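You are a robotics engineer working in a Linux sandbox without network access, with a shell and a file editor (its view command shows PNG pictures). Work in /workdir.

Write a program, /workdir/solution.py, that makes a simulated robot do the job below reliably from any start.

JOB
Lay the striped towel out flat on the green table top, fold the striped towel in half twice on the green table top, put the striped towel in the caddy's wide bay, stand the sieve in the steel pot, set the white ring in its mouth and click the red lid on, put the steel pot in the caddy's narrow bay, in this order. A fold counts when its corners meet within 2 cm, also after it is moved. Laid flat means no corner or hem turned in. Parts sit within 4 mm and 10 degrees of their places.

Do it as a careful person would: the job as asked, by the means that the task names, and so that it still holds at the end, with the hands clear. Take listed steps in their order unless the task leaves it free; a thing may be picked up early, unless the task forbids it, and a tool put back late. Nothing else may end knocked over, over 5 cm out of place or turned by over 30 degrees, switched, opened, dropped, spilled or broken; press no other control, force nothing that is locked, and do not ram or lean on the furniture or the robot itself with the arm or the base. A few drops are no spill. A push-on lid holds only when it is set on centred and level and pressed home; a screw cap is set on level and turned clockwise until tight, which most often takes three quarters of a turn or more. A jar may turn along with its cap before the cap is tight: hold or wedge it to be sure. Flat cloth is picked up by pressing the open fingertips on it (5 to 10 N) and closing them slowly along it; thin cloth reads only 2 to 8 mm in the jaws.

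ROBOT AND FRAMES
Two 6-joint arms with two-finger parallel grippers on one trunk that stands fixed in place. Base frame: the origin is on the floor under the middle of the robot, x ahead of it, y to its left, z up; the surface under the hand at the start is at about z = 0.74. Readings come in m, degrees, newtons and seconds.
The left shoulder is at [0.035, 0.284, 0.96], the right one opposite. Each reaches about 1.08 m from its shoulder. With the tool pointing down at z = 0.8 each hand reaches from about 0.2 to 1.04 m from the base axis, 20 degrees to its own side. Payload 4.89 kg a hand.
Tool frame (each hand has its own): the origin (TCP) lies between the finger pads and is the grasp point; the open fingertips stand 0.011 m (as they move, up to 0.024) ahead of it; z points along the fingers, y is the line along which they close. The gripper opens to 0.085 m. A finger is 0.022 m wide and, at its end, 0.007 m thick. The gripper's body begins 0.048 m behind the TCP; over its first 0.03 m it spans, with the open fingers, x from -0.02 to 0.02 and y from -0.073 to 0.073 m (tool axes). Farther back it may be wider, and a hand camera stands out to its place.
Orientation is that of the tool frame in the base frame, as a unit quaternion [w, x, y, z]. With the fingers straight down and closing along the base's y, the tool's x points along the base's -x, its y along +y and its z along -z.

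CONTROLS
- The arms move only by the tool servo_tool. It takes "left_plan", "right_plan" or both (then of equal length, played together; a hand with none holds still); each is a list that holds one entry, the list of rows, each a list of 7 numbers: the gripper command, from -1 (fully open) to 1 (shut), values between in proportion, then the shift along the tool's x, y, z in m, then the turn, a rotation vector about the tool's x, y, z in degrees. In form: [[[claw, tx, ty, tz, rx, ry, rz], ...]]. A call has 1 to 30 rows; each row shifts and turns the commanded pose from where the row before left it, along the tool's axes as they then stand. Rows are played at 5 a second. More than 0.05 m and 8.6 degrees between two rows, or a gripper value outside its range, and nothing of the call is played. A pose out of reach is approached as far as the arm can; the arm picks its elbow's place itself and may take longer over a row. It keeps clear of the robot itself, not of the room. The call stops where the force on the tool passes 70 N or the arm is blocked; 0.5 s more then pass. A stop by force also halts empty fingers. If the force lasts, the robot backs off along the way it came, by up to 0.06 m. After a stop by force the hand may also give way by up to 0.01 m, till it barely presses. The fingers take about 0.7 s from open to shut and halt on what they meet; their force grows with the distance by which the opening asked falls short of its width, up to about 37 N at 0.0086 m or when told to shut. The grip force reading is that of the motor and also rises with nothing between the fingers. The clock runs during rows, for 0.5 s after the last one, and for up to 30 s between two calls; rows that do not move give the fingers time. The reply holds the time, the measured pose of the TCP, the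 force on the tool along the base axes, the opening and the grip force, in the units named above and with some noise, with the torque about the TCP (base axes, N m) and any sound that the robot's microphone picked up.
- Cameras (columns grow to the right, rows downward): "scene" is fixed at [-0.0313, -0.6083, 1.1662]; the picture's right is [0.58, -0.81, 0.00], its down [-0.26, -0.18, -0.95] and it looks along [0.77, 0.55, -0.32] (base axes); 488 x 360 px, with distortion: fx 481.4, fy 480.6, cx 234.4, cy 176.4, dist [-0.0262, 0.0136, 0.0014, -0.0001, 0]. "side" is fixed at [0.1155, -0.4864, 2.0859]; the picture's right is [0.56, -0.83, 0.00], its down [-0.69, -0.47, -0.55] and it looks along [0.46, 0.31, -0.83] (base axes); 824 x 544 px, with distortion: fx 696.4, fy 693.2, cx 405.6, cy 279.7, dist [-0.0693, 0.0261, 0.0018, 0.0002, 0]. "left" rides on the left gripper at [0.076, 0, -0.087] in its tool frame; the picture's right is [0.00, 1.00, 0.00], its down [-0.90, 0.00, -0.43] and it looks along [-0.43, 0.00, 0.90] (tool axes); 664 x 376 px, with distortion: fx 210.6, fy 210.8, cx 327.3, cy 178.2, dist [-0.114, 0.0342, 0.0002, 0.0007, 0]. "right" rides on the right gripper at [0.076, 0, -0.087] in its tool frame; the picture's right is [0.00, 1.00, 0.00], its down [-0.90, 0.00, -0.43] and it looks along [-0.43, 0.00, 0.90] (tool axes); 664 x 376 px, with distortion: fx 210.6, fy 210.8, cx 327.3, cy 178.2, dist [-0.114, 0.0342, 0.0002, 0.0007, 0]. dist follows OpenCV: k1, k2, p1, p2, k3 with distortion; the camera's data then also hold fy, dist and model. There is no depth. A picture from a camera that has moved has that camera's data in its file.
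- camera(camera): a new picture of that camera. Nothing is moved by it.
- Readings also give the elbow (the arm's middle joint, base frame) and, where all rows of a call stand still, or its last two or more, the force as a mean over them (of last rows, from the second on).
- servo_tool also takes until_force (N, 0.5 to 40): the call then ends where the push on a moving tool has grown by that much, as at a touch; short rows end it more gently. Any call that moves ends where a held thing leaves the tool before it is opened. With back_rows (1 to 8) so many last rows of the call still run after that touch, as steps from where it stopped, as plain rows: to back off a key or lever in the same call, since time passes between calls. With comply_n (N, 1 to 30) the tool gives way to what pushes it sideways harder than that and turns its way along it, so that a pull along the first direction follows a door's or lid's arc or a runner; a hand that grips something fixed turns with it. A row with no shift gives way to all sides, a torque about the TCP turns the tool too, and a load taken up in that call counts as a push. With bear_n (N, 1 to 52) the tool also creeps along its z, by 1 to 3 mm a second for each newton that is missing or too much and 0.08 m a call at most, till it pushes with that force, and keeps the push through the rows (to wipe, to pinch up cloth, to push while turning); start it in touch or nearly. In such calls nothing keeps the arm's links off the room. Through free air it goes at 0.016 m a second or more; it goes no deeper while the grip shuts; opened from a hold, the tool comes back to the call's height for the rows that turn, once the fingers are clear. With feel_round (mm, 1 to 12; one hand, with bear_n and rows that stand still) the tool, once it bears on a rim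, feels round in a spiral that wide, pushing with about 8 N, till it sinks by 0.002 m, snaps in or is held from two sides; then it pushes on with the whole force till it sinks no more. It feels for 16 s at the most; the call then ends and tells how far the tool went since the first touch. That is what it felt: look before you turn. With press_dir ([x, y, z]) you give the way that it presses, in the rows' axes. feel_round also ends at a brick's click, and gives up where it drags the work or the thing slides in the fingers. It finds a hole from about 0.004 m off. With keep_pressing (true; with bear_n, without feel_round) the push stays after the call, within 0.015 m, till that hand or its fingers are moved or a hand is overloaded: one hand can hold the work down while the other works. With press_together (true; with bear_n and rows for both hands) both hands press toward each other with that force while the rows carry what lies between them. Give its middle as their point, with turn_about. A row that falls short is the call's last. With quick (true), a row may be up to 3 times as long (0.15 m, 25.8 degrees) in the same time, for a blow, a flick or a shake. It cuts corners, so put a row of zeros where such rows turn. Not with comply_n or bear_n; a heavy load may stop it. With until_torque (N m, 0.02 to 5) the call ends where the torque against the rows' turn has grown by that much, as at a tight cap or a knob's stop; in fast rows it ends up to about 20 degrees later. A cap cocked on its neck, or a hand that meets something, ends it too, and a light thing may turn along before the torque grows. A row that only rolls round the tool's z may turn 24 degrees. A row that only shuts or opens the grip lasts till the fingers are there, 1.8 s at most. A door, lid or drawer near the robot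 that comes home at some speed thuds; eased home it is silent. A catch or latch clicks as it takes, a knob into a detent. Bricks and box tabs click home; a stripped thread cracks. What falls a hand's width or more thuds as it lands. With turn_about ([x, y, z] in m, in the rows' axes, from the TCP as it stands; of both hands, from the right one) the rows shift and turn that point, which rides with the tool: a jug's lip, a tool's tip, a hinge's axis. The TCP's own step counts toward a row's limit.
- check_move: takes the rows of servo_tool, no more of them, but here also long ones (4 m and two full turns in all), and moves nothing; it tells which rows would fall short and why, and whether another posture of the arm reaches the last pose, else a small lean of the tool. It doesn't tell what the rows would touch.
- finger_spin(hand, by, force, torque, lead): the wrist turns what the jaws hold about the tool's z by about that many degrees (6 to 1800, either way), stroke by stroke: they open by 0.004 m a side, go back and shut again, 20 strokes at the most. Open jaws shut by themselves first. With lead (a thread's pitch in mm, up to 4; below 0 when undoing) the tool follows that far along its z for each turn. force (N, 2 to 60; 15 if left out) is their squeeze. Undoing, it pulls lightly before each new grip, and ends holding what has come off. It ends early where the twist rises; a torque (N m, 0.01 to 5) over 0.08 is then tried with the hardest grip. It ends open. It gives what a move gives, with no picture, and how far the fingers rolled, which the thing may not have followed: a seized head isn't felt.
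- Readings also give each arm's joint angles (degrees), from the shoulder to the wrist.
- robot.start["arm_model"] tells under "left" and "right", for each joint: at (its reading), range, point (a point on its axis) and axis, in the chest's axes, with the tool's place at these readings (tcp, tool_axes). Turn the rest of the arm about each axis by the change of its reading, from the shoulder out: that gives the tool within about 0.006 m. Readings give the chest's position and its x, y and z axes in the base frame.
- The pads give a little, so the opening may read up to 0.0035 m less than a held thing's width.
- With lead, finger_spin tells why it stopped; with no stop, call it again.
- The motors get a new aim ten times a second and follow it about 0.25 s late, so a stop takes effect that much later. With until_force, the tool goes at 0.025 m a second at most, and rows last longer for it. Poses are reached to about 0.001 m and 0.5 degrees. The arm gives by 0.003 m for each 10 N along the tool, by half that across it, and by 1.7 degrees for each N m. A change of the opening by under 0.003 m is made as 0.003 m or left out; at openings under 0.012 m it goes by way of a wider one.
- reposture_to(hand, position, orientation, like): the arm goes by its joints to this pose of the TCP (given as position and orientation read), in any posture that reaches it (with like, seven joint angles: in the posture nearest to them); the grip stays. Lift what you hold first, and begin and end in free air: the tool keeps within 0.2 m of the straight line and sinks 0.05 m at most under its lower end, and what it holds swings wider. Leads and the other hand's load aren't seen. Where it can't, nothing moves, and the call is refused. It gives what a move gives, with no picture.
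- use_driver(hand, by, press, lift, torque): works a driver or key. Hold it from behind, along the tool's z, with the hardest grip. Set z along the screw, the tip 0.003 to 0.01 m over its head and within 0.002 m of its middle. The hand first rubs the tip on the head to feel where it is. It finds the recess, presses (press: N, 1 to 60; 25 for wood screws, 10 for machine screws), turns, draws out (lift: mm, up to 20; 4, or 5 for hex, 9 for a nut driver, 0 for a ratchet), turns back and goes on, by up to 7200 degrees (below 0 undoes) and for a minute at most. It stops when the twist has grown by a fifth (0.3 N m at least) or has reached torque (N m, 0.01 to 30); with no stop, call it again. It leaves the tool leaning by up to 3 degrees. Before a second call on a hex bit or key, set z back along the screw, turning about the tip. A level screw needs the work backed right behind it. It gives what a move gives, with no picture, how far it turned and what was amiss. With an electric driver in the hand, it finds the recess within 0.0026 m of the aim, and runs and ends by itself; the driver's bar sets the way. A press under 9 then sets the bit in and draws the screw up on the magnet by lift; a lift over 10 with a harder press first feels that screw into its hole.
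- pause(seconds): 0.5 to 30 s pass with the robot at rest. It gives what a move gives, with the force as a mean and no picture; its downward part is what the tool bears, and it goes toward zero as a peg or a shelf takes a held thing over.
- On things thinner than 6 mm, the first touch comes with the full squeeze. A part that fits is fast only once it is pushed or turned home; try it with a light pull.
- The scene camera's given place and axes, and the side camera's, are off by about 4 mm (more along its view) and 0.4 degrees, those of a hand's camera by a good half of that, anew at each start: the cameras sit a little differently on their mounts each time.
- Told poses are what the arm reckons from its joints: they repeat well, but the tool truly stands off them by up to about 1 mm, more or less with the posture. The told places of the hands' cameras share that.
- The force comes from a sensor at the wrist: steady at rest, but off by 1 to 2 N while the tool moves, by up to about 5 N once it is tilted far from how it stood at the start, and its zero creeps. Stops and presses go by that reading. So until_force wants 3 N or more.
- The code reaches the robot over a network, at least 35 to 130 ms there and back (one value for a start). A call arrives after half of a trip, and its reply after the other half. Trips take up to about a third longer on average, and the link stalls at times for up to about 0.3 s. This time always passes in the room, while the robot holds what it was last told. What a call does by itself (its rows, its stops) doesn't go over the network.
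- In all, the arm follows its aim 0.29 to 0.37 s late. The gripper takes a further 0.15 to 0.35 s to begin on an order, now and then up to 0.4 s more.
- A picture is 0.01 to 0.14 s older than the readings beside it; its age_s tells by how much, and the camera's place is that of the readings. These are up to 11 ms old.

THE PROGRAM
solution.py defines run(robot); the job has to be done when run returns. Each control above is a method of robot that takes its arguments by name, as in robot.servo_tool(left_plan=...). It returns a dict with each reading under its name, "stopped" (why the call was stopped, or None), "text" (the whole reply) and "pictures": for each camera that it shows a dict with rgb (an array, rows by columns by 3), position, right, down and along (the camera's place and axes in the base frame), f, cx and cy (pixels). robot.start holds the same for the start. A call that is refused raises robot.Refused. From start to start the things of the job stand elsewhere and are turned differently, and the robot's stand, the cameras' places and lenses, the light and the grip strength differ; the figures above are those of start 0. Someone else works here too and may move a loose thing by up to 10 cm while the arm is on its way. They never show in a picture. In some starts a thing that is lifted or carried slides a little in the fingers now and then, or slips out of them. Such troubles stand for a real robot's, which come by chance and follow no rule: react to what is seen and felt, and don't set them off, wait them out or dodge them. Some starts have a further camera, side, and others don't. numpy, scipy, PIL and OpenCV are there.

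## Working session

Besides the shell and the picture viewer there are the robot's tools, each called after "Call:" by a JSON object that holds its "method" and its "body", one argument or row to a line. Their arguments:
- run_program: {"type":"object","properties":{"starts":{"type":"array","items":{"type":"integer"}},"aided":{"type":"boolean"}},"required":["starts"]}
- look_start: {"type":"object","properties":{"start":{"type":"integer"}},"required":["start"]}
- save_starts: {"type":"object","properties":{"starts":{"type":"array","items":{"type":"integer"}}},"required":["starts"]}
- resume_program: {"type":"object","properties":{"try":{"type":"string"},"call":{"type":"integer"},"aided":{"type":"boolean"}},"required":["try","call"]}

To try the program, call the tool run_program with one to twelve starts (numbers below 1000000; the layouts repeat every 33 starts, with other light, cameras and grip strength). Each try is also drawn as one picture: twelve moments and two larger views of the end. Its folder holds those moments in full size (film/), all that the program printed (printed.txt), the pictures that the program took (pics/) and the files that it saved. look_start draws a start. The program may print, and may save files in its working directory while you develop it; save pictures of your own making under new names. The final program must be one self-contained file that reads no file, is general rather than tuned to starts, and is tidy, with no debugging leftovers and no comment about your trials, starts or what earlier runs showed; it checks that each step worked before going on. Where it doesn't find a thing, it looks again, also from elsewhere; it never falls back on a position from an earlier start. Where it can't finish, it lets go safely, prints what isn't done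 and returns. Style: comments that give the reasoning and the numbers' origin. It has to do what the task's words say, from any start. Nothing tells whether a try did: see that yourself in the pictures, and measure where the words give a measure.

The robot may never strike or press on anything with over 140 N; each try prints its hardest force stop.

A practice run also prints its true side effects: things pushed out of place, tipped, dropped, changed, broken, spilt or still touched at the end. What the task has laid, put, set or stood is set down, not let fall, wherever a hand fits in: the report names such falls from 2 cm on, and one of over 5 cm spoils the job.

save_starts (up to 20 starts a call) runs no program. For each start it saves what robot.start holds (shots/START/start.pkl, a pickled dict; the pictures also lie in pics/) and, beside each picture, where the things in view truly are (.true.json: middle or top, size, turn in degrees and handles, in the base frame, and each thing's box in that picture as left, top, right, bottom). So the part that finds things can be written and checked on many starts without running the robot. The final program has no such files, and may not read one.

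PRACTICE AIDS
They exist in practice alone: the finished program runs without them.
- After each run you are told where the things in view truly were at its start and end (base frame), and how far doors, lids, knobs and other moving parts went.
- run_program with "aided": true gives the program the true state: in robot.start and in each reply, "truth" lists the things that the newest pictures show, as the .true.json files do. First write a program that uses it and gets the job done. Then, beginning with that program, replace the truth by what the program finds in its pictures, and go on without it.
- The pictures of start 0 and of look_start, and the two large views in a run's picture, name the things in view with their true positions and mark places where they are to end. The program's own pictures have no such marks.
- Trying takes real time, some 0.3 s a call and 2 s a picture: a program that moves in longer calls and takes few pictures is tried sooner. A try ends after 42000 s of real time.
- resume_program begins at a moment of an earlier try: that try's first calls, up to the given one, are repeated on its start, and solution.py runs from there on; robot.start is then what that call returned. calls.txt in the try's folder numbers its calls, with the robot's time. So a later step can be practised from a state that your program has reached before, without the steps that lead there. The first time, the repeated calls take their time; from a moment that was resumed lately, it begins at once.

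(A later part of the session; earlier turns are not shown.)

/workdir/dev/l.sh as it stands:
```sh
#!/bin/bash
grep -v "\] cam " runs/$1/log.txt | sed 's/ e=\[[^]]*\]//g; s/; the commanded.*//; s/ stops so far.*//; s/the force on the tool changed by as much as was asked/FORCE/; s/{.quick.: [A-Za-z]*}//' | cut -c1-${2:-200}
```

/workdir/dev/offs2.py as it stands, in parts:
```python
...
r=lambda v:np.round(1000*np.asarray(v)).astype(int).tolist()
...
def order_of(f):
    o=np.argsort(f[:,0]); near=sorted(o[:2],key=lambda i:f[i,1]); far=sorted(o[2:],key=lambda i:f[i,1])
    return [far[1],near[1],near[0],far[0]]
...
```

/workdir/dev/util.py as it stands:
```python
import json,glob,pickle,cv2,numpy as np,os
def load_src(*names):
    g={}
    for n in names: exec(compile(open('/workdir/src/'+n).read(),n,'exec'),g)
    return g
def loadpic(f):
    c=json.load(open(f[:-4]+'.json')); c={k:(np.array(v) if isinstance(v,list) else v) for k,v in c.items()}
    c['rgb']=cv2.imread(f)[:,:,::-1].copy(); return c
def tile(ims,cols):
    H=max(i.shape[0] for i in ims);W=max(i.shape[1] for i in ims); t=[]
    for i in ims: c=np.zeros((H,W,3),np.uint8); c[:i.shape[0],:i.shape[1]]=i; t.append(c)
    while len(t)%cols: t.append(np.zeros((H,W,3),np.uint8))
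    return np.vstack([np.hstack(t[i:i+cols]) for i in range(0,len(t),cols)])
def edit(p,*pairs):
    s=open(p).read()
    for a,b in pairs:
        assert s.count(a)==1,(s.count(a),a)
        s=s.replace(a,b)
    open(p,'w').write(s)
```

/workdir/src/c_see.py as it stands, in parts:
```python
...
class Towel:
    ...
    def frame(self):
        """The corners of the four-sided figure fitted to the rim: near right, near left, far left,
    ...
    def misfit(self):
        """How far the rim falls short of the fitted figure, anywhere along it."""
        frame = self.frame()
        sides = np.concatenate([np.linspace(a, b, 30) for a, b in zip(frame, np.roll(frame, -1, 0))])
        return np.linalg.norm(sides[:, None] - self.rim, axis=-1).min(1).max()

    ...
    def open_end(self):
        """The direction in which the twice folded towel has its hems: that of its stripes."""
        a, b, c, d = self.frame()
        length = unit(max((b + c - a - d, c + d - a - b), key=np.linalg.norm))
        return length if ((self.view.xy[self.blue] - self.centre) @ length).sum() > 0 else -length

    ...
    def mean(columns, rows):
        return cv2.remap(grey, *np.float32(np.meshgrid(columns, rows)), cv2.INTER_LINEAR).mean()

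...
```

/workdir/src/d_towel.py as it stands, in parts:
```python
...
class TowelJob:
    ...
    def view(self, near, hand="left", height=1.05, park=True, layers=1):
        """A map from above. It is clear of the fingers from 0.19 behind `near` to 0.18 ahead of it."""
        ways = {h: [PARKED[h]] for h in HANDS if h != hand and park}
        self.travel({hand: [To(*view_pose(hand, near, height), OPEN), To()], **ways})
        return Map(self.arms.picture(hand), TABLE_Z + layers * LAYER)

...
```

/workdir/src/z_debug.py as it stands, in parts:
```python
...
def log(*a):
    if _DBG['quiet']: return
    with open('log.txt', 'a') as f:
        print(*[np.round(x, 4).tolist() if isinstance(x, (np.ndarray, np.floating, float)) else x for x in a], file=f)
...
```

```bash
cd /workdir; cat > dev/chk.py <<'E'
import sys,re,ast; sys.path.insert(0,'dev'); from util import *
from offs2 import order_of,r
g=load_src('a_geom.py','b_move.py','c_see.py','d_towel.py','e_parts_see.py','z_debug.py'); g['log']=lambda *a:None
rows=[]
for run in sys.argv[1].split(','):
  for d in sorted(glob.glob(f'runs/{run}_start*'),key=lambda d:int(d.split('start')[-1])):
    s=d.split('start')[-1]
    pics=sorted(glob.glob(f'{d}/pics/*.png'),key=lambda f:int(os.path.basename(f).split('_')[0])); pics=[p for p in pics if not os.path.basename(p).startswith('000')]
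    k=0; c=None; flips=0
    for l in open(d+'/log.txt'):
        if re.match(r'\[\d+\] cam (\w+)',l): k+=1
        m=re.match(r'\s+TRUE (\[\[.*?\]\])',l)
        if m: c=np.array(ast.literal_eval(m[1]))
        w=l.split()[0] if l.split() else ''
        if w=='FLAT': o=order_of(c); flips=0
        if w=='TRIAL': flips+=int(l.split()[1])
        if w in('STOWED','FOLD2','TURNED2'):
            bay=c[:,1].mean()<-0.05
            t=g['Towel'](g['Map'](loadpic(pics[k-1]),0.748+0.005*bay))
            if not t.found: continue
            cc=c[o][::-1] if flips%2 else c[o]
            mx=np.linalg.norm(cc[:,None]-cc,axis=-1).max()
            if mx>0.1: continue
            f=t.frame(); sides=np.sort(np.linalg.norm(f-np.roll(f,-1,0),axis=1))
            u=t.open_end(); v=g['across'](u); sg=np.sign((cc[:,:2].mean(0)-t.centre)@v); v=v*sg
            axes=np.array([u,v]).T
            cloth,blue=[(t.view.xy[x]-t.centre)@axes for x in (t.mask,t.blue)]
            gaps=[]
            for side in (0.045,-0.045):
                e=[p[np.abs(p[:,1]-side)<0.015,0] for p in (cloth,blue)]
                gaps.append(np.percentile(e[0],99.5)-np.percentile(e[1],98)-0.025 if all(map(len,e)) else 1)
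            uv=(cc[:,:2]-cc[3,:2])@axes
            rows.append((r(mx),f'{run}/{s}',w,'bay' if bay else 'tab','flip' if flips else '','u',r(uv[:3,0]),'v',r(uv[:3,1]),'z',r(cc[:,2]-.74-.005*bay),'| sides',r(sides),'misfit',r(t.misfit()),'gap',r(gaps)))
for x in sorted(rows,key=lambda x:x[0]): print(*x)
E
python3 dev/chk.py 025,026 | grep -v TURNED2
```

```text
5 025/200 FOLD2 tab  u [1, -1, 0] v [-1, 1, 0] z [1, 2, 3, 6] | sides [139, 143, 211, 211] misfit 4 gap [2, 3]
5 026/250 FOLD2 tab  u [-3, -2, -1] v [1, -1, 4] z [2, 4, 4, 6] | sides [138, 140, 201, 208] misfit 9 gap [2, 3]
5 026/254 FOLD2 tab  u [-1, 0, -2] v [-2, -2, -1] z [1, 3, 4, 6] | sides [138, 141, 206, 208] misfit 3 gap [3, 4]
6 026/263 FOLD2 tab  u [-3, -2, 0] v [-1, -2, -4] z [1, 4, 5, 6] | sides [138, 140, 210, 211] misfit 4 gap [4, 6]
7 026/232 STOWED bay flip u [4, 5, 0] v [0, 4, 0] z [6, 10, 10, 12] | sides [134, 137, 200, 203] misfit 7 gap [5, 8]
7 026/258 FOLD2 tab  u [5, 3, 5] v [1, 2, 3] z [4, 5, 7, 9] | sides [140, 143, 208, 210] misfit 4 gap [5, 5]
8 026/245 STOWED tab  u [-3, -1, -2] v [-3, -1, -3] z [1, 3, 6, 8] | sides [137, 141, 208, 209] misfit 4 gap [3, 3]
9 025/200 FOLD2 tab  u [5, 1, 9] v [-2, -2, -3] z [1, 2, 2, 5] | sides [142, 142, 212, 213] misfit 7 gap [4, 3]
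9 025/217 FOLD2 tab  u [-3, -5, 3] v [2, -2, -6] z [3, 4, 4, 5] | sides [137, 140, 206, 212] misfit 4 gap [1, 4]
9 025/218 STOWED bay  u [-4, -4, 4] v [-2, -5, -2] z [1, 3, 5, 5] | sides [134, 137, 203, 210] misfit 5 gap [4, 0]
9 026/232 STOWED tab flip u [-2, 0, 4] v [8, 4, 5] z [2, 3, 4, 6] | sides [136, 139, 209, 209] misfit 3 gap [3, 2]
9 026/250 STOWED tab  u [7, 7, 0] v [-1, -2, 4] z [2, 6, 4, 7] | sides [141, 143, 208, 213] misfit 6 gap [9, 5]
9 026/254 STOWED tab  u [3, 7, 1] v [-2, -5, -4] z [1, 2, 4, 4] | sides [138, 138, 206, 206] misfit 6 gap [7, 7]
9 026/256 STOWED tab  u [-4, -4, -1] v [-3, -1, 0] z [1, 5, 8, 9] | sides [137, 141, 212, 212] misfit 3 gap [1, 2]
9 026/258 STOWED tab  u [7, 8, 7] v [-1, 0, 1] z [4, 6, 9, 10] | sides [138, 143, 207, 212] misfit 3 gap [7, 5]
10 026/245 FOLD2 tab  u [-7, -5, -2] v [-3, -2, -3] z [1, 3, 6, 8] | sides [137, 141, 208, 211] misfit 4 gap [2, 4]
10 026/260 STOWED tab flip u [0, -1, 2] v [8, 6, -1] z [1, 5, 6, 7] | sides [140, 141, 203, 209] misfit 4 gap [5, 3]
10 026/263 STOWED tab  u [-2, 2, 2] v [0, -5, -7] z [1, 5, 7, 6] | sides [139, 141, 209, 210] misfit 4 gap [5, 3]
11 025/203 FOLD2 tab  u [-7, -10, 1] v [2, -2, -2] z [1, 3, 1, 8] | sides [138, 142, 211, 211] misfit 4 gap [4, 3]
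11 026/232 FOLD2 tab  u [7, 10, -1] v [-3, 0, 1] z [9, 11, 12, 13] | sides [138, 141, 206, 207] misfit 3 gap [5, 8]
11 026/245 STOWED tab flip u [3, 5, 4] v [8, 1, 1] z [1, 2, 6, 8] | sides [139, 142, 205, 211] misfit 5 gap [7, 7]
11 026/250 STOWED bay flip u [3, 7, 1] v [0, -5, 4] z [1, 6, 3, 6] | sides [136, 141, 205, 206] misfit 6 gap [5, 3]
11 026/254 STOWED tab flip u [-1, 2, 5] v [7, 0, -2] z [3, 4, 5, 8] | sides [137, 140, 204, 208] misfit 5 gap [5, 3]
11 026/255 FOLD2 tab  u [-5, -7, 1] v [-2, -6, -1] z [1, 3, 5, 9] | sides [138, 143, 210, 211] misfit 4 gap [4, 5]
11 026/260 STOWED bay flip u [1, 1, 4] v [7, 7, -2] z [1, 6, 6, 7] | sides [135, 140, 200, 207] misfit 5 gap [6, 2]
11 026/261 FOLD2 tab  u [7, 6, 2] v [-3, -3, 0] z [2, 4, 9, 10] | sides [137, 139, 205, 205] misfit 3 gap [5, 2]
11 026/263 STOWED tab flip u [1, 8, 6] v [5, -2, -2] z [4, 4, 5, 11] | sides [138, 138, 205, 208] misfit 6 gap [9, 9]
12 025/198 STOWED bay  u [-6, -4, 0] v [2, 4, -1] z [1, 6, 6, 11] | sides [132, 136, 201, 204] misfit 4 gap [1, 1]
12 025/215 FOLD2 tab  u [3, -1, -1] v [-7, 1, -2] z [1, 4, 5, 11] | sides [138, 139, 205, 207] misfit 3 gap [2, 3]
12 025/219 FOLD2 tab  u [0, -5, 1] v [-1, 0, -8] z [1, 8, 11, 9] | sides [139, 141, 206, 211] misfit 4 gap [3, 2]
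13 025/217 FOLD2 tab  u [2, -2, 6] v [1, 7, -4] z [3, 4, 5, 5] | sides [137, 141, 202, 211] misfit 6 gap [6, 4]
13 025/219 STOWED bay  u [10, 5, 3] v [0, 0, -7] z [2, 8, 10, 8] | sides [138, 139, 206, 207] misfit 5 gap [11, 11]
13 026/233 FOLD2 tab  u [-4, -5, 5] v [0, -3, -8] z [2, 4, 2, 5] | sides [138, 139, 207, 210] misfit 4 gap [4, 5]
13 026/250 STOWED tab flip u [-3, -3, 2] v [8, 10, -2] z [4, 6, 4, 7] | sides [141, 149, 207, 211] misfit 5 gap [5, 7]
13 026/254 STOWED bay flip u [7, 11, 6] v [1, -6, -5] z [1, 3, 4, 7] | sides [134, 134, 200, 203] misfit 10 gap [11, 10]
13 026/256 FOLD2 tab  u [-8, -7, -1] v [-4, -3, -1] z [1, 6, 9, 11] | sides [138, 140, 210, 211] misfit 5 gap [4, 4]
13 026/256 STOWED tab flip u [7, 8, 3] v [7, 6, 3] z [1, 2, 4, 9] | sides [137, 140, 207, 212] misfit 4 gap [9, 8]
13 026/259 STOWED tab  u [-2, 3, 4] v [1, 0, -7] z [1, 6, 9, 12] | sides [137, 137, 204, 206] misfit 4 gap [7, 5]
13 026/261 STOWED tab flip u [-10, -7, -1] v [8, 9, -1] z [1, 2, 3, 5] | sides [137, 142, 209, 213] misfit 8 gap [3, 3]
14 025/217 STOWED tab  u [-9, -11, 0] v [-10, -4, -2] z [-73, -71, -77, -70] | sides [116, 129, 140, 144] misfit 4 gap [1000, 1000]
14 026/255 STOWED tab  u [5, 4, 6] v [-1, -10, -6] z [1, 3, 9, 12] | sides [136, 140, 205, 206] misfit 4 gap [7, 5]
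14 026/258 STOWED tab flip u [-6, 0, 2] v [9, 6, -1] z [2, 2, 8, 10] | sides [139, 143, 209, 215] misfit 5 gap [5, 4]
15 026/255 STOWED bay flip u [-5, 1, 5] v [0, -11, -8] z [1, 2, 8, 10] | sides [132, 136, 205, 208] misfit 5 gap [3, 1]
15 026/258 STOWED bay flip u [14, 15, 12] v [-1, -2, -1] z [5, 6, 9, 9] | sides [136, 139, 205, 210] misfit 6 gap [15, 11]
15 026/261 STOWED tab  u [12, 11, 2] v [-4, -5, 0] z [2, 4, 9, 10] | sides [138, 139, 206, 209] misfit 6 gap [11, 7]
15 026/263 STOWED bay flip u [12, 13, 7] v [3, -3, -1] z [3, 4, 5, 11] | sides [131, 135, 204, 204] misfit 5 gap [13, 11]
16 025/208 STOWED bay  u [5, -2, -4] v [3, 7, 2] z [9, 6, 7, 20] | sides [138, 142, 206, 209] misfit 11 gap [13, 11]
16 025/218 FOLD2 tab  u [-16, -15, -2] v [3, -1, -1] z [2, 3, 4, 5] | sides [137, 142, 215, 215] misfit 5 gap [3, 5]
16 025/219 FOLD2 tab  u [-7, -13, -1] v [2, 6, -1] z [1, 2, 1, 8] | sides [137, 142, 206, 210] misfit 3 gap [2, 4]
16 026/232 STOWED tab  u [16, 15, 0] v [-2, 1, 0] z [8, 11, 8, 10] | sides [137, 140, 212, 215] misfit 5 gap [19, 19]
16 026/233 STOWED tab  u [4, 7, 10] v [1, -7, -12] z [3, 3, 4, 4] | sides [138, 138, 203, 209] misfit 8 gap [11, 5]
16 026/245 STOWED bay flip u [12, 11, 7] v [7, 1, 1] z [1, 3, 8, 9] | sides [132, 142, 206, 206] misfit 9 gap [13, 12]
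16 026/255 STOWED tab flip u [5, 10, 2] v [7, -4, -7] z [1, 2, 9, 10] | sides [134, 146, 204, 210] misfit 8 gap [10, 11]
16 026/260 FOLD2 tab  u [1, -1, 0] v [-1, -1, 0] z [1, 3, 5, 17] | sides [137, 142, 207, 213] misfit 9 gap [3, 4]
16 026/260 STOWED tab  u [9, 7, 0] v [-2, -2, 1] z [1, 3, 7, 14] | sides [137, 141, 205, 209] misfit 4 gap [9, 9]
16 026/261 STOWED bay flip u [15, 14, 7] v [1, -1, 5] z [2, 4, 7, 8] | sides [136, 140, 204, 207] misfit 7 gap [15, 11]
17 025/205 FOLD2 tab  u [-8, -11, 6] v [1, -2, -3] z [1, 3, 1, 3] | sides [136, 140, 206, 210] misfit 5 gap [1, 3]
17 025/211 FOLD2 tab  u [0, -5, 6] v [3, 5, -8] z [1, 2, 2, 3] | sides [140, 140, 204, 213] misfit 5 gap [2, 3]
17 025/211 STOWED bay  u [11, 0, 8] v [5, 2, -12] z [1, 3, 5, 4] | sides [142, 143, 203, 208] misfit 12 gap [10, 13]
17 025/213 STOWED tab  u [-10, -17, -4] v [1, -1, -3] z [1, 3, 1, 5] | sides [138, 141, 208, 215] misfit 3 gap [-1, 2]
17 025/213 FOLD2 tab  u [-16, -14, -3] v [1, -4, -2] z [1, 2, 1, 2] | sides [139, 141, 208, 217] misfit 3 gap [1, 4]
17 025/218 FOLD2 tab  u [-14, -13, 2] v [0, -3, -2] z [1, 2, 2, 5] | sides [139, 142, 208, 216] misfit 3 gap [2, 5]
17 026/259 FOLD2 tab  u [-10, -2, 2] v [2, 0, -9] z [1, 4, 8, 12] | sides [139, 139, 207, 213] misfit 3 gap [1, 4]
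18 025/200 STOWED bay  u [16, 12, 2] v [-1, 0, 0] z [1, 2, 4, 10] | sides [135, 135, 190, 207] misfit 12 gap [13, 5]
18 025/205 STOWED bay  u [2, -10, 7] v [-3, -2, -5] z [13, 11, 14, 16] | sides [137, 144, 197, 199] misfit 7 gap [5, 2]
18 025/215 STOWED bay  u [15, 10, 4] v [-4, 1, -2] z [1, 6, 6, 11] | sides [137, 139, 208, 212] misfit 11 gap [15, 19]
18 025/219 STOWED bay  u [11, -6, 2] v [1, 5, -1] z [1, 2, 3, 6] | sides [140, 144, 185, 205] misfit 7 gap [8, 1]
18 026/256 STOWED bay flip u [16, 16, 7] v [5, 5, 2] z [1, 3, 5, 7] | sides [134, 134, 203, 210] misfit 8 gap [15, 15]
19 025/211 FOLD2 tab  u [-4, -7, 3] v [3, 0, -14] z [1, 3, 4, 3] | sides [138, 141, 205, 214] misfit 4 gap [1, 4]
19 026/233 STOWED tab flip u [4, 13, 6] v [5, -12, -6] z [1, 3, 4, 5] | sides [135, 141, 202, 212] misfit 10 gap [15, 7]
19 026/259 STOWED tab flip u [10, 13, 9] v [5, -2, 1] z [1, 2, 5, 16] | sides [135, 138, 201, 207] misfit 5 gap [9, 5]
20 025/198 FOLD2 tab  u [-15, -13, -3] v [3, 2, 0] z [1, 10, 7, 15] | sides [138, 139, 205, 209] misfit 4 gap [-2, 3]
20 025/208 FOLD2 tab  u [-8, -15, -4] v [4, 6, -3] z [6, 4, 5, 15] | sides [138, 140, 201, 208] misfit 6 gap [1, 4]
20 025/212 FOLD2 tab  u [-10, -9, 3] v [1, 2, -14] z [1, 3, 3, 2] | sides [134, 142, 204, 218] misfit 18 gap [3, 4]
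20 025/213 FOLD2 tab  u [-12, -20, -6] v [1, -1, -1] z [1, 3, 1, 2] | sides [137, 142, 204, 215] misfit 4 gap [-3, 0]
20 026/259 STOWED bay flip u [10, 13, 9] v [4, -2, 1] z [1, 1, 4, 16] | sides [130, 137, 200, 205] misfit 5 gap [9, 5]
21 025/200 FOLD2 tab  u [-7, -7, 10] v [2, 5, -7] z [1, 3, 1, 3] | sides [141, 141, 213, 213] misfit 10 gap [9, 3]
21 026/233 STOWED bay flip u [5, 13, 6] v [5, -12, -6] z [1, 10, 8, 7] | sides [133, 140, 202, 206] misfit 8 gap [12, 10]
22 025/215 FOLD2 tab  u [2, 8, -10] v [3, -16, -7] z [10, 2, 3, 10] | sides [139, 140, 204, 207] misfit 5 gap [2, 5]
23 025/212 FOLD2 tab  u [0, -11, 3] v [2, 6, -12] z [1, 3, 7, 3] | sides [134, 146, 200, 219] misfit 19 gap [1, 2]
24 025/200 STOWED bay  u [20, 1, 15] v [-3, 6, -13] z [1, 11, 7, 13] | sides [133, 140, 197, 208] misfit 15 gap [19, 21]
25 025/211 STOWED bay  u [15, -7, 6] v [3, 9, -5] z [1, 10, 6, 17] | sides [136, 142, 202, 211] misfit 11 gap [17, 21]
29 025/203 STOWED bay  u [18, -9, 5] v [-14, -5, -3] z [1, 3, 7, 12] | sides [134, 137, 193, 198] misfit 10 gap [16, 15]
30 025/203 FOLD2 tab  u [-12, -19, 10] v [1, 5, -3] z [1, 3, 1, 1] | sides [141, 142, 213, 217] misfit 9 gap [5, 4]
31 025/215 STOWED bay  u [17, 18, -12] v [5, -11, -5] z [13, 3, 4, 22] | sides [135, 146, 210, 215] misfit 9 gap [19, 25]
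49 025/212 FOLD2 tab  u [1, -7, -35] v [1, 1, -32] z [1, 3, 4, 15] | sides [139, 141, 209, 209] misfit 3 gap [1, 3]
52 025/212 STOWED bay  u [13, 0, -30] v [4, 4, -25] z [1, 3, 5, 25] | sides [135, 141, 208, 208] misfit 12 gap [13, 13]
66 025/217 STOWED bay  u [-48, 8, 9] v [-43, -10, -10] z [1, 4, 6, 3] | sides [133, 140, 198, 206] misfit 5 gap [7, 5]
```

```bash
cd /workdir; ls runs/026_start232 | grep -v '^[cv][0-9]'; ls runs/026_start232/film; ls runs | cut -c1-3 | sort | uniq -c | tr '\n' ' '; head -5 runs/026_start232/calls.txt; ls runs/026_start232/pics | grep true | head -3; du -sh runs
```

```text
calls.txt
film
film.png
log.txt
pics
printed.txt
solution.py
00_0s.png
01_30s.png
02_59s.png
03_86s.png
04_112s.png
05_145s.png
06_204s.png
07_257s.png
08_324s.png
09_410s.png
10_513s.png
11_607s.png
      1 003       6 004      12 005       2 006       4 007       3 008       2 009       2 010       2 011       8 012      10 013       1 014       1 015       1 016       1 017       1 018      12 019      12 020      12 021       1 022      12 023      12 024      12 025      12 026 1 1.9 s servo_tool
2 2.0 s camera
3 3.3 s servo_tool
4 3.5 s camera
5 6.2 s servo_tool
2.5G	runs
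```

```bash
cd /workdir; python3 - <<'E'
import sys; sys.path.insert(0,'dev')
from util import *
# pot position over time in every run, from all hand pictures taken from above
g=load_src('a_geom.py','b_move.py','c_see.py','d_towel.py','e_parts_see.py','z_debug.py'); g['log']=lambda *a:None
for d in ['024_start16','023_start16','021_start16']:
    if not os.path.exists('runs/'+d): continue
    last={}
    for f in sorted(glob.glob(f'runs/{d}/pics/*_left.png')+glob.glob(f'runs/{d}/pics/*_right.png')):
        p=loadpic(f)
        if p['position'][2]<0.95 or p['position'][1]>0.2: continue
        out=[]
        for n in ('POT','SIEVE','RING','LID'):
            xy=g['spot'](p,g[n])
            if xy is not None: out.append((n,xy.round(3).tolist()))
        print(d,os.path.basename(f),out)
E
```

```text
024_start16 000_left.png []
024_start16 000_right.png [('POT', [0.707, -0.122]), ('SIEVE', [0.72, -0.206]), ('RING', [0.657, -0.348]), ('LID', [0.641, -0.243])]
024_start16 002_left.png []
024_start16 004_left.png [('POT', [0.708, -0.119])]
024_start16 012_right.png [('POT', [0.709, -0.116]), ('SIEVE', [0.722, -0.198]), ('LID', [0.646, -0.228])]
024_start16 025_left.png [('POT', [0.708, -0.12])]
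024_start16 036_left.png [('POT', [0.707, -0.119])]
024_start16 060_left.png [('POT', [0.707, -0.119])]
024_start16 088_left.png [('POT', [0.708, -0.118])]
024_start16 095_left.png [('POT', [0.707, -0.117])]
024_start16 097_left.png [('POT', [0.707, -0.118])]
024_start16 099_left.png [('POT', [0.707, -0.119])]
024_start16 102_left.png [('POT', [0.707, -0.118])]
024_start16 122_left.png [('POT', [0.708, -0.118])]
024_start16 126_right.png [('POT', [0.711, -0.12]), ('SIEVE', [0.723, -0.204])]
024_start16 134_right.png [('POT', [0.708, -0.112])]
024_start16 151_right.png [('POT', [0.71, -0.122]), ('SIEVE', [0.725, -0.205])]
024_start16 157_right.png []
023_start16 000_left.png []
023_start16 000_right.png [('POT', [0.707, -0.122]), ('SIEVE', [0.72, -0.206]), ('RING', [0.657, -0.348]), ('LID', [0.641, -0.243])]
023_start16 002_left.png []
023_start16 004_left.png [('POT', [0.707, -0.119])]
023_start16 012_right.png [('POT', [0.708, -0.115]), ('SIEVE', [0.722, -0.198]), ('LID', [0.645, -0.228])]
023_start16 025_left.png [('POT', [0.707, -0.118])]
023_start16 037_left.png [('POT', [0.707, -0.12])]
023_start16 065_left.png [('POT', [0.707, -0.119])]
023_start16 073_left.png [('POT', [0.707, -0.118])]
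023_start16 075_left.png [('POT', [0.707, -0.117])]
023_start16 078_left.png [('POT', [0.707, -0.118])]
023_start16 080_left.png [('POT', [0.707, -0.118])]
023_start16 101_left.png [('POT', [0.708, -0.117])]
023_start16 105_right.png [('POT', [0.713, -0.121]), ('SIEVE', [0.724, -0.205])]
023_start16 121_right.png [('POT', [0.711, -0.122]), ('SIEVE', [0.724, -0.206])]
023_start16 128_right.png [('SIEVE', [0.728, -0.204])]
021_start16 000_left.png []
021_start16 000_right.png [('POT', [0.707, -0.122]), ('SIEVE', [0.72, -0.206]), ('RING', [0.657, -0.348]), ('LID', [0.641, -0.243])]
021_start16 002_left.png []
021_start16 004_left.png [('POT', [0.707, -0.118])]
021_start16 012_right.png [('POT', [0.708, -0.116]), ('SIEVE', [0.722, -0.198]), ('LID', [0.645, -0.228])]
021_start16 025_left.png [('POT', [0.707, -0.12])]
021_start16 037_left.png [('POT', [0.707, -0.12])]
021_start16 042_left.png [('POT', [0.707, -0.119])]
021_start16 045_left.png [('POT', [0.707, -0.12])]
021_start16 050_left.png [('POT', [0.707, -0.119])]
021_start16 053_left.png [('POT', [0.708, -0.119])]
```

```bash
cd /workdir; bash dev/l.sh 026_start232 170 | awk '/^TURNED/{c++} c==1' | grep -v "^   cand" | head -75
```

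```text
TURNED
shape? 2 [0.1394, 0.1414, 0.422, 0.4222] 0.0065 0.0019
[65] t=114.9 +2.5 7 rows  | l [0.6701, 0.1707, 0.8163] F=[-0.1, -0.7, 1.1] w=0.0
   TRUE [[0.635, 0.096, 0.75], [0.643, 0.094, 0.741], [1.053, 0.163, 0.745], [1.046, 0.155, 0.743]] open 0.52 top 0.754 d01,23,03,12,02,13 [12, 11, 415, 416, 423, 408]
   corner [0.6266, 0.0949] vs guess [-10.0, -2.0] vs true [-8.0, -1.0] bare 0.7222
[67] t=116.6 +1.7 4 rows  | l [0.6613, 0.1686, 0.7685] F=[-0.3, 0.1, 1.6] w=0.0
[68] t=118.8 +2.2 7 rows {'bear_n': 5} | l [0.6204, 0.1629, 0.7657] F=[1.1, -0.3, 5.2] w=0.0
[69] t=120.2 +1.4 3 rows  | l [0.6188, 0.1631, 0.824] F=[-0.7, -0.1, 0.3] w=0.0
edge [np.float64(0.5982500000000001)] [[0.5916, 0.1506]] 8.0606
   lean left 82
[70] t=122.2 +2.0 6 rows  | l [0.5501, 0.1449, 0.7515] F=[3.5, -1.2, -2.5] w=0.0648
[71] t=124.6 +2.4 8 rows  | l [0.5778, 0.1488, 0.7748] F=[3.6, -0.6, -2.9] w=0.0648
   TRUE [[0.595, 0.09, 0.749], [0.603, 0.089, 0.741], [1.013, 0.159, 0.745], [1.006, 0.151, 0.743]] open 0.52 top 0.754 d01,23,03,12,02,13 [11, 11, 416, 416, 424, 408]
[73] t=127.9 +3.3 9 rows  | l [0.5672, 0.1473, 0.7454] F=[3.2, -1.0, -2.3] w=0.0016
   TRUE [[0.596, 0.09, 0.75], [0.604, 0.089, 0.741], [1.013, 0.159, 0.745], [1.006, 0.151, 0.743]] open 0.51 top 0.754 d01,23,03,12,02,13 [12, 11, 415, 415, 423, 407]
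[75] t=131.9 +4.0 11 rows  | l [0.537, 0.1428, 0.8388] F=[1.7, 0.4, -1.1] w=0.0653
[76] t=134.3 +2.4 7 rows  | l [0.9462, 0.2088, 0.8193] F=[-0.4, -0.3, 0.2] w=0.0
[77] t=135.8 +1.5 4 rows  | l [0.9474, 0.2085, 0.7719] F=[-0.2, -0.4, 0.4] w=0.0
[78] t=138.4 +2.6 9 rows {'bear_n': 5} | l [0.9903, 0.2264, 0.7671] F=[-3.1, 0.2, 9.1] w=0.0
[79] t=139.8 +1.4 3 rows  | l [0.9902, 0.2261, 0.8226] F=[-1.7, -0.5, 1.4] w=0.0
[80] t=142.2 +2.4 8 rows  | l [0.7323, 0.1964, 0.9762] F=[-0.2, -0.3, 0.4] w=0.0851 | r [0.6209, -0.2513, 1.0174] F=[0.5, 0.2, 0.1] w=0.0851
   TRUE [[0.638, 0.101, 0.751], [0.645, 0.099, 0.741], [1.056, 0.161, 0.745], [1.049, 0.153, 0.743]] open 0.51 top 0.754 d01,23,03,12,02,13 [12, 11, 414, 416, 422, 408]
shape? 2 [0.1368, 0.1392, 0.4153, 0.4193] 0.0091 0.0008
[82] t=144.6 +2.4 7 rows  | l [0.6749, 0.177, 0.8137] F=[-0.2, 0.2, 1.1] w=0.0
   TRUE [[0.638, 0.101, 0.751], [0.645, 0.099, 0.741], [1.056, 0.161, 0.745], [1.049, 0.153, 0.743]] open 0.51 top 0.754 d01,23,03,12,02,13 [12, 11, 414, 416, 422, 408]
   corner [0.6284, 0.0996] vs guess [-11.0, -4.0] vs true [-10.0, -1.0] bare 0.7222
[84] t=146.4 +1.8 4 rows  | l [0.6645, 0.1734, 0.7661] F=[-0.4, 0.0, 2.1] w=0.0
[85] t=148.6 +2.2 7 rows {'bear_n': 5} | l [0.6209, 0.1677, 0.7659] F=[1.3, -0.2, 4.8] w=0.0
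[86] t=149.7 +1.1 2 rows  | l [0.6197, 0.1675, 0.8237] F=[0.0, 0.2, -0.1] w=0.0
edge [np.float64(0.59775)] [[0.5913, 0.1554]] 7.1747
   lean left 80
[87] t=151.8 +2.1 6 rows  | l [0.5508, 0.1506, 0.7516] F=[2.8, -0.7, -1.9] w=0.0648
[88] t=154.2 +2.4 8 rows  | l [0.5784, 0.1546, 0.7751] F=[2.9, -0.2, -2.7] w=0.0653
   TRUE [[0.595, 0.095, 0.75], [0.603, 0.093, 0.741], [1.013, 0.157, 0.745], [1.007, 0.148, 0.743]] open 0.52 top 0.754 d01,23,03,12,02,13 [12, 11, 415, 415, 423, 408]
[90] t=157.5 +3.3 9 rows  | l [0.5665, 0.1527, 0.7454] F=[2.6, -0.7, -2.0] w=0.0019
   TRUE [[0.596, 0.094, 0.75], [0.604, 0.093, 0.741], [1.013, 0.157, 0.745], [1.007, 0.148, 0.743]] open 0.52 top 0.754 d01,23,03,12,02,13 [12, 11, 415, 414, 422, 407]
[92] t=161.8 +4.3 22 rows  | l [0.7272, 0.173, 0.9093] F=[-1.2, -0.6, 1.4] w=0.0 !! stopped in row 18 (left hand): the held thing left the tool
[93] t=165.1 +3.3 7 rows  | l [0.6001, 0.4201, 1.0203] F=[-0.1, -1.3, 0.5] w=0.0848 | r [0.621, -0.2509, 1.0171] F=[-0.2, -0.3, 0.3] w=0.0851
[94] t=166.9 +1.8 4 rows  | l [0.733, 0.1972, 0.9796] F=[-0.1, -0.8, 0.9] w=0.0848 | r [0.6208, -0.251, 1.017] F=[-0.1, 0.0, 0.7] w=0.0851
   TRUE [[0.708, 0.069, 0.748], [0.549, 0.186, 0.705], [0.91, 0.144, 0.745], [0.895, 0.133, 0.743]] open 0.41 top 0.781 d01,23,03,12,02,13 [202, 19, 198, 366, 215, 352]
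shape? 2 [0.1622, 0.2427, 0.2867, 0.3094] 0.1013 0.0078
FOLD2
shape? 4 [0.1622, 0.2427, 0.2867, 0.3094] 0.1013 0.0078
hang [0.8958, 0.272] 0.8824
[96] t=168.8 +1.9 4 rows  | l [0.8801, 0.2559, 0.8313] F=[-0.5, -0.7, 1.1] w=0.0448
[97] t=170.2 +1.4 3 rows  | l [0.881, 0.2562, 0.7668] F=[0.0, -0.2, 1.0] w=0.0448
[98] t=173.4 +3.2 10 rows {'bear_n': 7} | l [0.8655, 0.271, 0.7663] F=[0.8, -1.5, 7.8] w=0.0024
[99] t=180.2 +6.8 29 rows  | l [0.7373, 0.4585, 0.9021] F=[-0.1, -0.5, 1.1] w=0.0024
[100] t=182.2 +2.0 6 rows  | r [0.7547, 0.1101, 0.9986] F=[-0.1, -0.6, -0.1] w=0.0851
   TRUE [[0.751, 0.149, 0.744], [0.691, 0.204, 0.749], [0.732, 0.513, 0.777], [0.765, 0.464, 0.791]] open 0.34 top 0.898 d01,23,03,12,02,13 [82, 61, 319, 313, 366, 274]
trail [([0.619, 0.14], 1.0), ([0.744, 0.151], 1.0), ([0.618, 0.14], 0.0)] on_hem 0 (np.float64(59.35386716864076), 0)
[102] t=184.3 +2.1 5 rows  | r [0.628, 0.1596, 0.8311] F=[0.4, 0.1, 0.7] w=0.044
[103] t=185.7 +1.4 3 rows  | r [0.6282, 0.1594, 0.7668] F=[0.1, 0.2, 0.4] w=0.0435
[104] t=188.9 +3.2 10 rows {'bear_n': 7} | r [0.6098, 0.1707, 0.7654] F=[1.3, -0.6, 6.9] w=0.0048
[105] t=191.7 +2.8 9 rows  | l [0.6971, 0.3501, 1.0626] F=[-0.8, 0.1, 0.4] w=0.0024 | r [0.6983, 0.0344, 1.0608] F=[0.2, 0.2, 0.1] w=0.0045
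[106] t=193.7 +2.0 2 rows {'until_force': 3} | l [0.6975, 0.3737, 1.0622] F=[0.1, -0.8, 0.0] w=0.0024 | r [0.6985, 0.011, 1.0611] F=[0.3, 0.3, -0.3] w=0.0045 !! stopped i
span 0.3625 0.55
[107] t=198.7 +5.0 21 rows  | l [0.8722, 0.3733, 0.7761] F=[-0.4, -0.9, 1.0] w=0.0024 | r [0.8727, 0.0105, 0.7767] F=[-0.2, 0.8, 1.1] w=0.0045
[108] t=201.5 +2.8 8 rows  | l [0.9113, 0.374, 0.8256] F=[-0.2, 0.0, 1.1] w=0.0224 | r [0.9124, 0.0104, 0.8263] F=[-0.2, 0.0, 0.1] w=0.0224
[109] t=203.8 +2.3 7 rows  | l [0.7762, 0.1923, 1.0511] F=[0.2, 0.2, 1.3] w=0.0851 | r [0.6215, -0.2506, 1.0204] F=[0.1, 0.1, 0.2] w=0.0851
   TRUE [[0.849, -0.027, 0.746], [0.865, -0.004, 0.76], [0.781, 0.387, 0.741], [0.832, 0.383, 0.741]] open 0.5 top 0.776 d01,23,03,12,02,13 [31, 51, 410, 400, 420, 389]
[111] t=205.4 +1.6 2 rows  | l [0.8591, 0.189, 1.0801] F=[0.5, 0.1, 0.0] w=0.0848 | r [0.622, -0.2504, 1.02] F=[-0.2, -0.2, 0.3] w=0.0851
   TRUE [[0.849, -0.027, 0.746], [0.865, -0.004, 0.76], [0.781, 0.387, 0.741], [0.832, 0.383, 0.741]] open 0.5 top 0.776 d01,23,03,12,02,13 [31, 51, 410, 400, 420, 389]
shape? 1 [0.1432, 0.1543, 0.4031, 0.4261] 0.0312 -0.0004
hang [0.7881, 0.3898] 1.0
[113] t=207.6 +2.2 5 rows  | l [0.8013, 0.3725, 0.8319] F=[-0.1, -0.2, 1.4] w=0.0445
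[114] t=208.9 +1.3 3 rows  | l [0.8017, 0.3724, 0.767] F=[-0.2, -0.3, 0.6] w=0.0445
[115] t=212.4 +3.5 10 rows {'bear_n': 7} | l [0.7854, 0.3588, 0.7657] F=[0.9, 0.9, 7.1] w=0.0029
[116] t=219.2 +6.8 30 rows  | l [0.737, 0.4583, 0.9013] F=[-0.3, -0.2, 1.1] w=0.0029
[117] t=221.3 +2.1 6 rows  | r [0.7571, 0.1103, 0.9989] F=[-0.3, -0.3, 0.4] w=0.0851
   TRUE [[0.811, 0.122, 0.741], [0.742, 0.213, 0.742], [0.738, 0.482, 0.885], [0.711, 0.394, 0.742]] open 0.37 top 0.888 d01,23,03,12,02,13 [114, 170, 290, 305, 395, 184]
trail [([0.762, 0.086], 0.0)] on_hem 0 (np.float64(86.23914853460764), 0)
[119] t=223.6 +2.3 6 rows  | r [0.7644, 0.1077, 0.8308] F=[0.0, -0.4, 0.5] w=0.0445
[120] t=225.0 +1.4 3 rows  | r [0.7644, 0.1075, 0.7659] F=[-0.1, 0.2, 0.6] w=0.0445
[121] t=228.2 +3.2 10 rows {'bear_n': 7} | r [0.7434, 0.1094, 0.7654] F=[1.8, -0.7, 7.1] w=0.0024
```

View /workdir/runs/026_start232/film.png

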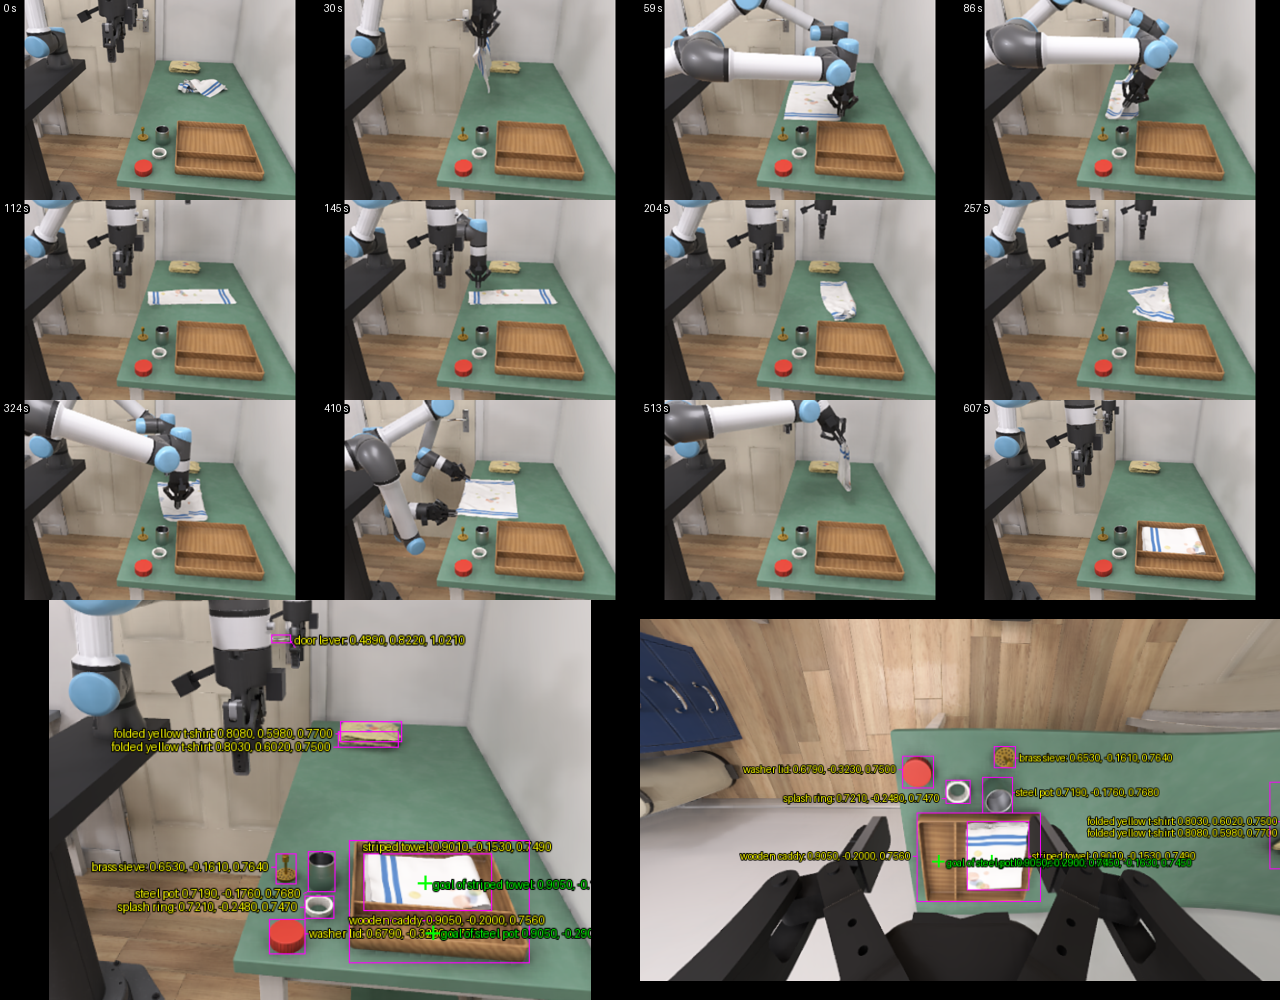

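```bash
cd /workdir; bash dev/l.sh 026_start232 170 | tail -16; for s in 232 233 245 250 254 255 256 258 259 260 261 263; do echo -n "$s survey $(grep survey runs/026_start$s/log.txt | cut -d' ' -f2): "; grep '^edge' runs/026_start$s/log.txt | sed 's/\] \[\[.*//; s/np.float64(//g; s/edge \[//; s/\(0\.[0-9]\{4\}\)[0-9]*/\1/g; s/)//g' | tr '\n' '|'; echo; done
```

```text
[310] t=582.4 +3.4 9 rows  | r [0.5753, 0.1388, 0.7435] F=[-1.9, 0.7, 2.3] w=0.004
   TRUE [[0.585, 0.08, 0.74], [0.584, 0.084, 0.741], [0.58, 0.083, 0.742], [0.584, 0.089, 0.746]] open 0.26 top 0.756 d01,23,03,12,02,13 [4, 8, 11, 4, 6, 7]
[312] t=589.3 +6.9 30 rows  | r [0.9045, -0.0256, 1.0413] F=[-0.4, 0.8, 0.2] w=0.004
[313] t=592.7 +3.4 13 rows  | r [1.037, -0.1509, 1.0392] F=[-0.6, 0.6, 0.5] w=0.004
   TRUE [[1.047, -0.095, 1.038], [1.052, -0.093, 1.033], [1.046, -0.091, 1.037], [1.046, -0.097, 1.03]] open 0.07 top 1.038 d01,23,03,12,02,13 [7, 9, 8, 7, 4, 8]
[315] t=598.4 +5.7 24 rows  | r [0.8074, -0.15, 0.7821] F=[-0.6, 0.6, 1.2] w=0.004
   TRUE [[0.815, -0.095, 0.778], [0.817, -0.095, 0.774], [0.811, -0.09, 0.773], [0.81, -0.097, 0.769]] open 0.25 top 0.778 d01,23,03,12,02,13 [4, 8, 10, 8, 8, 9]
[317] t=601.4 +3.0 8 rows  | r [0.7876, -0.1502, 0.8524] F=[-0.8, 0.2, 0.6] w=0.02
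   TRUE [[0.802, -0.094, 0.757], [0.802, -0.094, 0.755], [0.797, -0.09, 0.755], [0.798, -0.094, 0.751]] open 0.27 top 0.761 d01,23,03,12,02,13 [2, 6, 7, 6, 7, 6]
[319] t=603.9 +2.5 8 rows  | r [0.8718, -0.1996, 1.0318] F=[0.3, -0.4, 0.4] w=0.0851
   TRUE [[0.802, -0.094, 0.757], [0.802, -0.094, 0.755], [0.797, -0.09, 0.755], [0.798, -0.094, 0.751]] open 0.27 top 0.761 d01,23,03,12,02,13 [2, 6, 7, 6, 7, 6]
caddy 0.006
caddy [0.897, -0.199] [-0.0, -1.0] [0.0, 0.0, 0.6284000277519226, 0.0]
STOWED True
TROUBLE trials over
[321] t=606.5 +2.6 4 rows  | l [0.5997, 0.4199, 1.02] F=[0.1, 0.9, 0.4] w=0.0851 | r [0.6189, -0.2506, 1.0193] F=[0.0, 0.0, 0.7] w=0.0848
232 survey 0.607: 0.6115, 0.6050|0.5982|0.5977|0.5977, 0.6047|0.6012, 0.6047|0.6124, 0.605|0.5977|0.6027|0.6022|0.6047|
233 survey 0.607: 0.6065, 0.6060|0.6047|0.6067|0.6067|0.6052|
245 survey 0.605: 0.6045, 0.6040|0.6042, 0.6042|0.6062|0.6032|0.6027|0.6042|
250 survey 0.657: 0.6570, 0.6530|0.6565, 0.6540|0.6567, 0.6537|0.6567|0.6532|0.6532|0.6537|
254 survey 0.601: 0.6045, 0.6075|0.6040, 0.6065|0.6047|0.6067|0.6062|0.6072|
255 survey 0.605: 0.6045, 0.6060|0.6047, 0.6057|0.6072|0.6032|0.6037|0.6057|
256 survey 0.607: 0.6050, 0.6040|0.6045, 0.604|0.6077|0.6022|0.6022|0.6042|
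258 survey 0.609: 0.6050, 0.6045|0.6047, 0.6047|0.6057|0.6052|0.6052|0.6052|
259 survey 0.605: 0.6040, 0.6060|0.6050|0.6035|0.6035|0.606|
260 survey 0.603: 0.6045, 0.6050|0.6042, 0.6047|0.604, 0.6055|0.6042, 0.6047|0.605|0.6034|0.6039|0.6059|
261 survey 0.607: 0.6045, 0.6055|0.604|0.6054|0.6054|0.6054|
263 survey 0.603: 0.6045, 0.6040|0.6037, 0.6042|0.6045|0.6035|0.6035|0.6045|
```

```bash
cd /workdir; grep -H '^mount' runs/026_start*/log.txt | sed 's/runs.026_//; s/.log.txt//' | paste - -; for s in 232 233 245 250 254 255 256 258 259 260 261 263; do grep '^caddy \[' runs/026_start$s/log.txt | cut -d']' -f1 | tr '\n' ' '; echo; done; grep -n -B4 '^mount left' runs/026_start232/log.txt | cut -c1-150; ls runs/026_start232/pics | head -30 | tr '\n' ' '
```

```text
start232:mount left [0.0055, -0.0012]	start232:mount right [-0.0028, 0.0044]
start233:mount left [0.0001, 0.0025]	start233:mount right [-0.0002, 0.0019]
start245:mount left [-0.0012, 0.0007]	start245:mount right [0.0004, 0.0022]
start250:mount left [0.0002, 0.0021]	start250:mount right [0.002, 0.0017]
start254:mount left [-0.0004, 0.0011]	start254:mount right [-0.0002, -0.0011]
start255:mount left [-0.0022, 0.0015]	start255:mount right [-0.0012, 0.0018]
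start256:mount left [0.0027, 0.0021]	start256:mount right [-0.0013, 0.001]
start258:mount left [-0.0002, -0.001]	start258:mount right [-0.0004, -0.0017]
start259:mount left [-0.0002, 0.0016]	start259:mount right [-0.0019, 0.0023]
start260:mount left [-0.0018, 0.0003]	start260:mount right [-0.0003, 0.0007]
start261:mount left [-0.0016, 0.0006]	start261:mount right [0.0021, -0.0002]
start263:mount left [0.0017, 0.0016]	start263:mount right [-0.0011, 0.001]
caddy [0.885, -0.199 caddy [0.8028, -0.1763 caddy [0.897, -0.199 caddy [0.897, -0.199 
caddy [0.891, -0.203 caddy [0.811, -0.18 caddy [0.903, -0.201 caddy [0.903, -0.201 
caddy [0.7734, -0.1524 caddy [0.896, -0.202 caddy [0.899, -0.202 caddy [0.9, -0.202 
caddy [0.942, -0.256 caddy [0.845, -0.233 caddy [0.952, -0.255 caddy [0.952, -0.255 
caddy [0.8081, -0.186 caddy [0.901, -0.249 caddy [0.906, -0.251 caddy [0.904, -0.251 
caddy [0.887, -0.267 caddy [0.901, -0.251 caddy [0.9, -0.251 
caddy [0.895, -0.251 caddy [0.829, -0.236 caddy [0.901, -0.25 caddy [0.901, -0.25 
caddy [0.883, -0.249 caddy [0.906, -0.249 caddy [0.905, -0.249 
caddy [0.889, -0.267 caddy [0.8091, -0.2224 caddy [0.902, -0.251 caddy [0.902, -0.251 
caddy [0.893, -0.254 caddy [0.812, -0.223 caddy [0.901, -0.251 caddy [0.901, -0.251 
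caddy [0.891, -0.251 caddy [0.809, -0.233 caddy [0.904, -0.252 caddy [0.904, -0.252 
caddy [0.895, -0.25 caddy [0.773, -0.1996 caddy [0.902, -0.25 caddy [0.902, -0.249 
48-FLAT
49-[30] t=66.8 +2.7 7 rows {'quick': True} | l [0.6758, 0.3617, 0.8155] e=[1.0, -0.2, -0.2] F=[0.2, -0.9, 0.6] w=0.0 | r [0.676, -0.0028, 0.8156] e=[-
50-[31] cam left
51-   TRUE [[0.637, -0.032, 0.741], [0.895, -0.01, 0.756], [0.902, 0.392, 0.75], [0.634, 0.384, 0.741]] open 0.97 top 0.756 d01,23,03,12,02,13 [259, 2
52:mount left [0.0055, -0.0012]
000_left.json 000_left.png 000_right.json 000_right.png 000_scene.json 000_scene.png 000_side.json 000_side.png 002_left.json 002_left.png 004_left.json 004_left.png 013_right.json 013_right.png 026_left.json 026_left.png 038_left.json 038_left.png 040_left.json 040_left.png 041_right.json 041_right.png 049_left.json 049_left.png 050_right.json 050_right.png 052_left.json 052_left.png 053_right.json 053_right.png 
```

```bash
cd /workdir; python3 - <<'E'
import sys; sys.path.insert(0,'dev')
from util import *
ims=[]
for f in ['026_start232/pics/040_left','026_start232/pics/041_right']:
    p=loadpic('runs/'+f+'.png'); print(p['f'],p['cx'],p['cy'],p['position'])
    im=cv2.resize(p['rgb'][170:260,270:400,::-1],None,fx=7,fy=7,interpolation=cv2.INTER_CUBIC); ims.append(im)
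cv2.imwrite('dev/m.png',tile(ims,2))
E
grep '^   corner' runs/026_start232/log.txt; ls dev
```

```text
210.6 327.3 178.2 [0.6735 0.4376 0.9025]
210.6 327.3 178.2 [ 0.6779 -0.0793  0.9008]
   corner [0.6399, 0.3849] vs guess [11.0, -0.0] vs true [6.0, 1.0] bare 0.7222
   corner [0.6371, -0.0333] vs guess [4.0, -3.0] vs true [0.0, -1.0] bare 0.75
   corner [0.7825, 0.3914] vs guess [2.0, 7.0] vs true [7.0, 0.0] bare 0.7778
   corner [0.777, -0.0029] vs guess [3.0, 30.0] vs true [9.0, 10.0] bare 0.6389
   corner [0.6266, 0.0949] vs guess [-10.0, -2.0] vs true [-8.0, -1.0] bare 0.7222
   corner [0.6284, 0.0996] vs guess [-11.0, -4.0] vs true [-10.0, -1.0] bare 0.7222
   corner [0.6586, 0.3621] vs guess [1.0, 1.0] vs true [7.0, 1.0] bare 0.75
   corner [0.7255, -0.0366] vs guess [-7.0, 7.0] vs true [-6.0, 2.0] bare 0.6944
   corner [0.6612, 0.4039] vs guess [-1.0, -4.0] vs true [7.0, -0.0] bare 0.6944
   corner [0.6316, -0.0043] vs guess [-2.0, -3.0] vs true [-0.0, -1.0] bare 0.7222
   corner [0.6575, 0.4084] vs guess [9.0, -1.0] vs true [8.0, 0.0] bare 0.75
   corner [0.6307, -0.0045] vs guess [5.0, -1.0] vs true [-1.0, -0.0] bare 0.7222
   corner [0.7713, 0.4118] vs guess [-11.0, 3.0] vs true [8.0, 7.0] bare 0.6667
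   corner [0.7847, 0.005] vs guess [10.0, 10.0] vs true [1.0, 2.0] bare 0.6944
   corner [0.6337, 0.0941] vs guess [-7.0, -2.0] vs true [-7.0, -2.0] bare 0.7222
   corner [0.855, 0.1302] vs guess [14.0, 5.0] vs true [-1.0, -2.0] bare 0.75
   corner [0.6271, 0.2214] vs guess [-5.0, -4.0] vs true [-3.0, -1.0] bare 0.75
   corner [0.6252, 0.2213] vs guess [8.0, -3.0] vs true [-3.0, -1.0] bare 0.6944
   corner [0.6233, 0.0815] vs guess [5.0, 2.0] vs true [0.0, -0.0] bare 0.7222
base0.py
base1.py
bay.py
build.py
calib.py
chk.py
crop.py
d_towel_019.py
d_towel_020.py
d_towel_023.py
d_towel_024.py
d_towel_025.py
d_towel_026.py
e1.py
e2.py
e3.py
e4.py
e5.py
e6.py
e7.py
f1.py
f1b.py
f2.py
fake.py
fake2.py
fingers.py
fingers2.py
grabs.py
hems.py
inbay.py
kin.py
l.sh
lastlay.py
m.png
m2.png
mont.py
offs.py
offs2.py
old_d_towel.py
p1.py
p2.py
pick.py
pick2.py
pick3.py
ps.sh
s.sh
seq.py
stage.py
story.py
t1.py
t2.py
t3.py
t4.py
track.py
track2.py
trials.py
util.py
x1.py
x2.py
```

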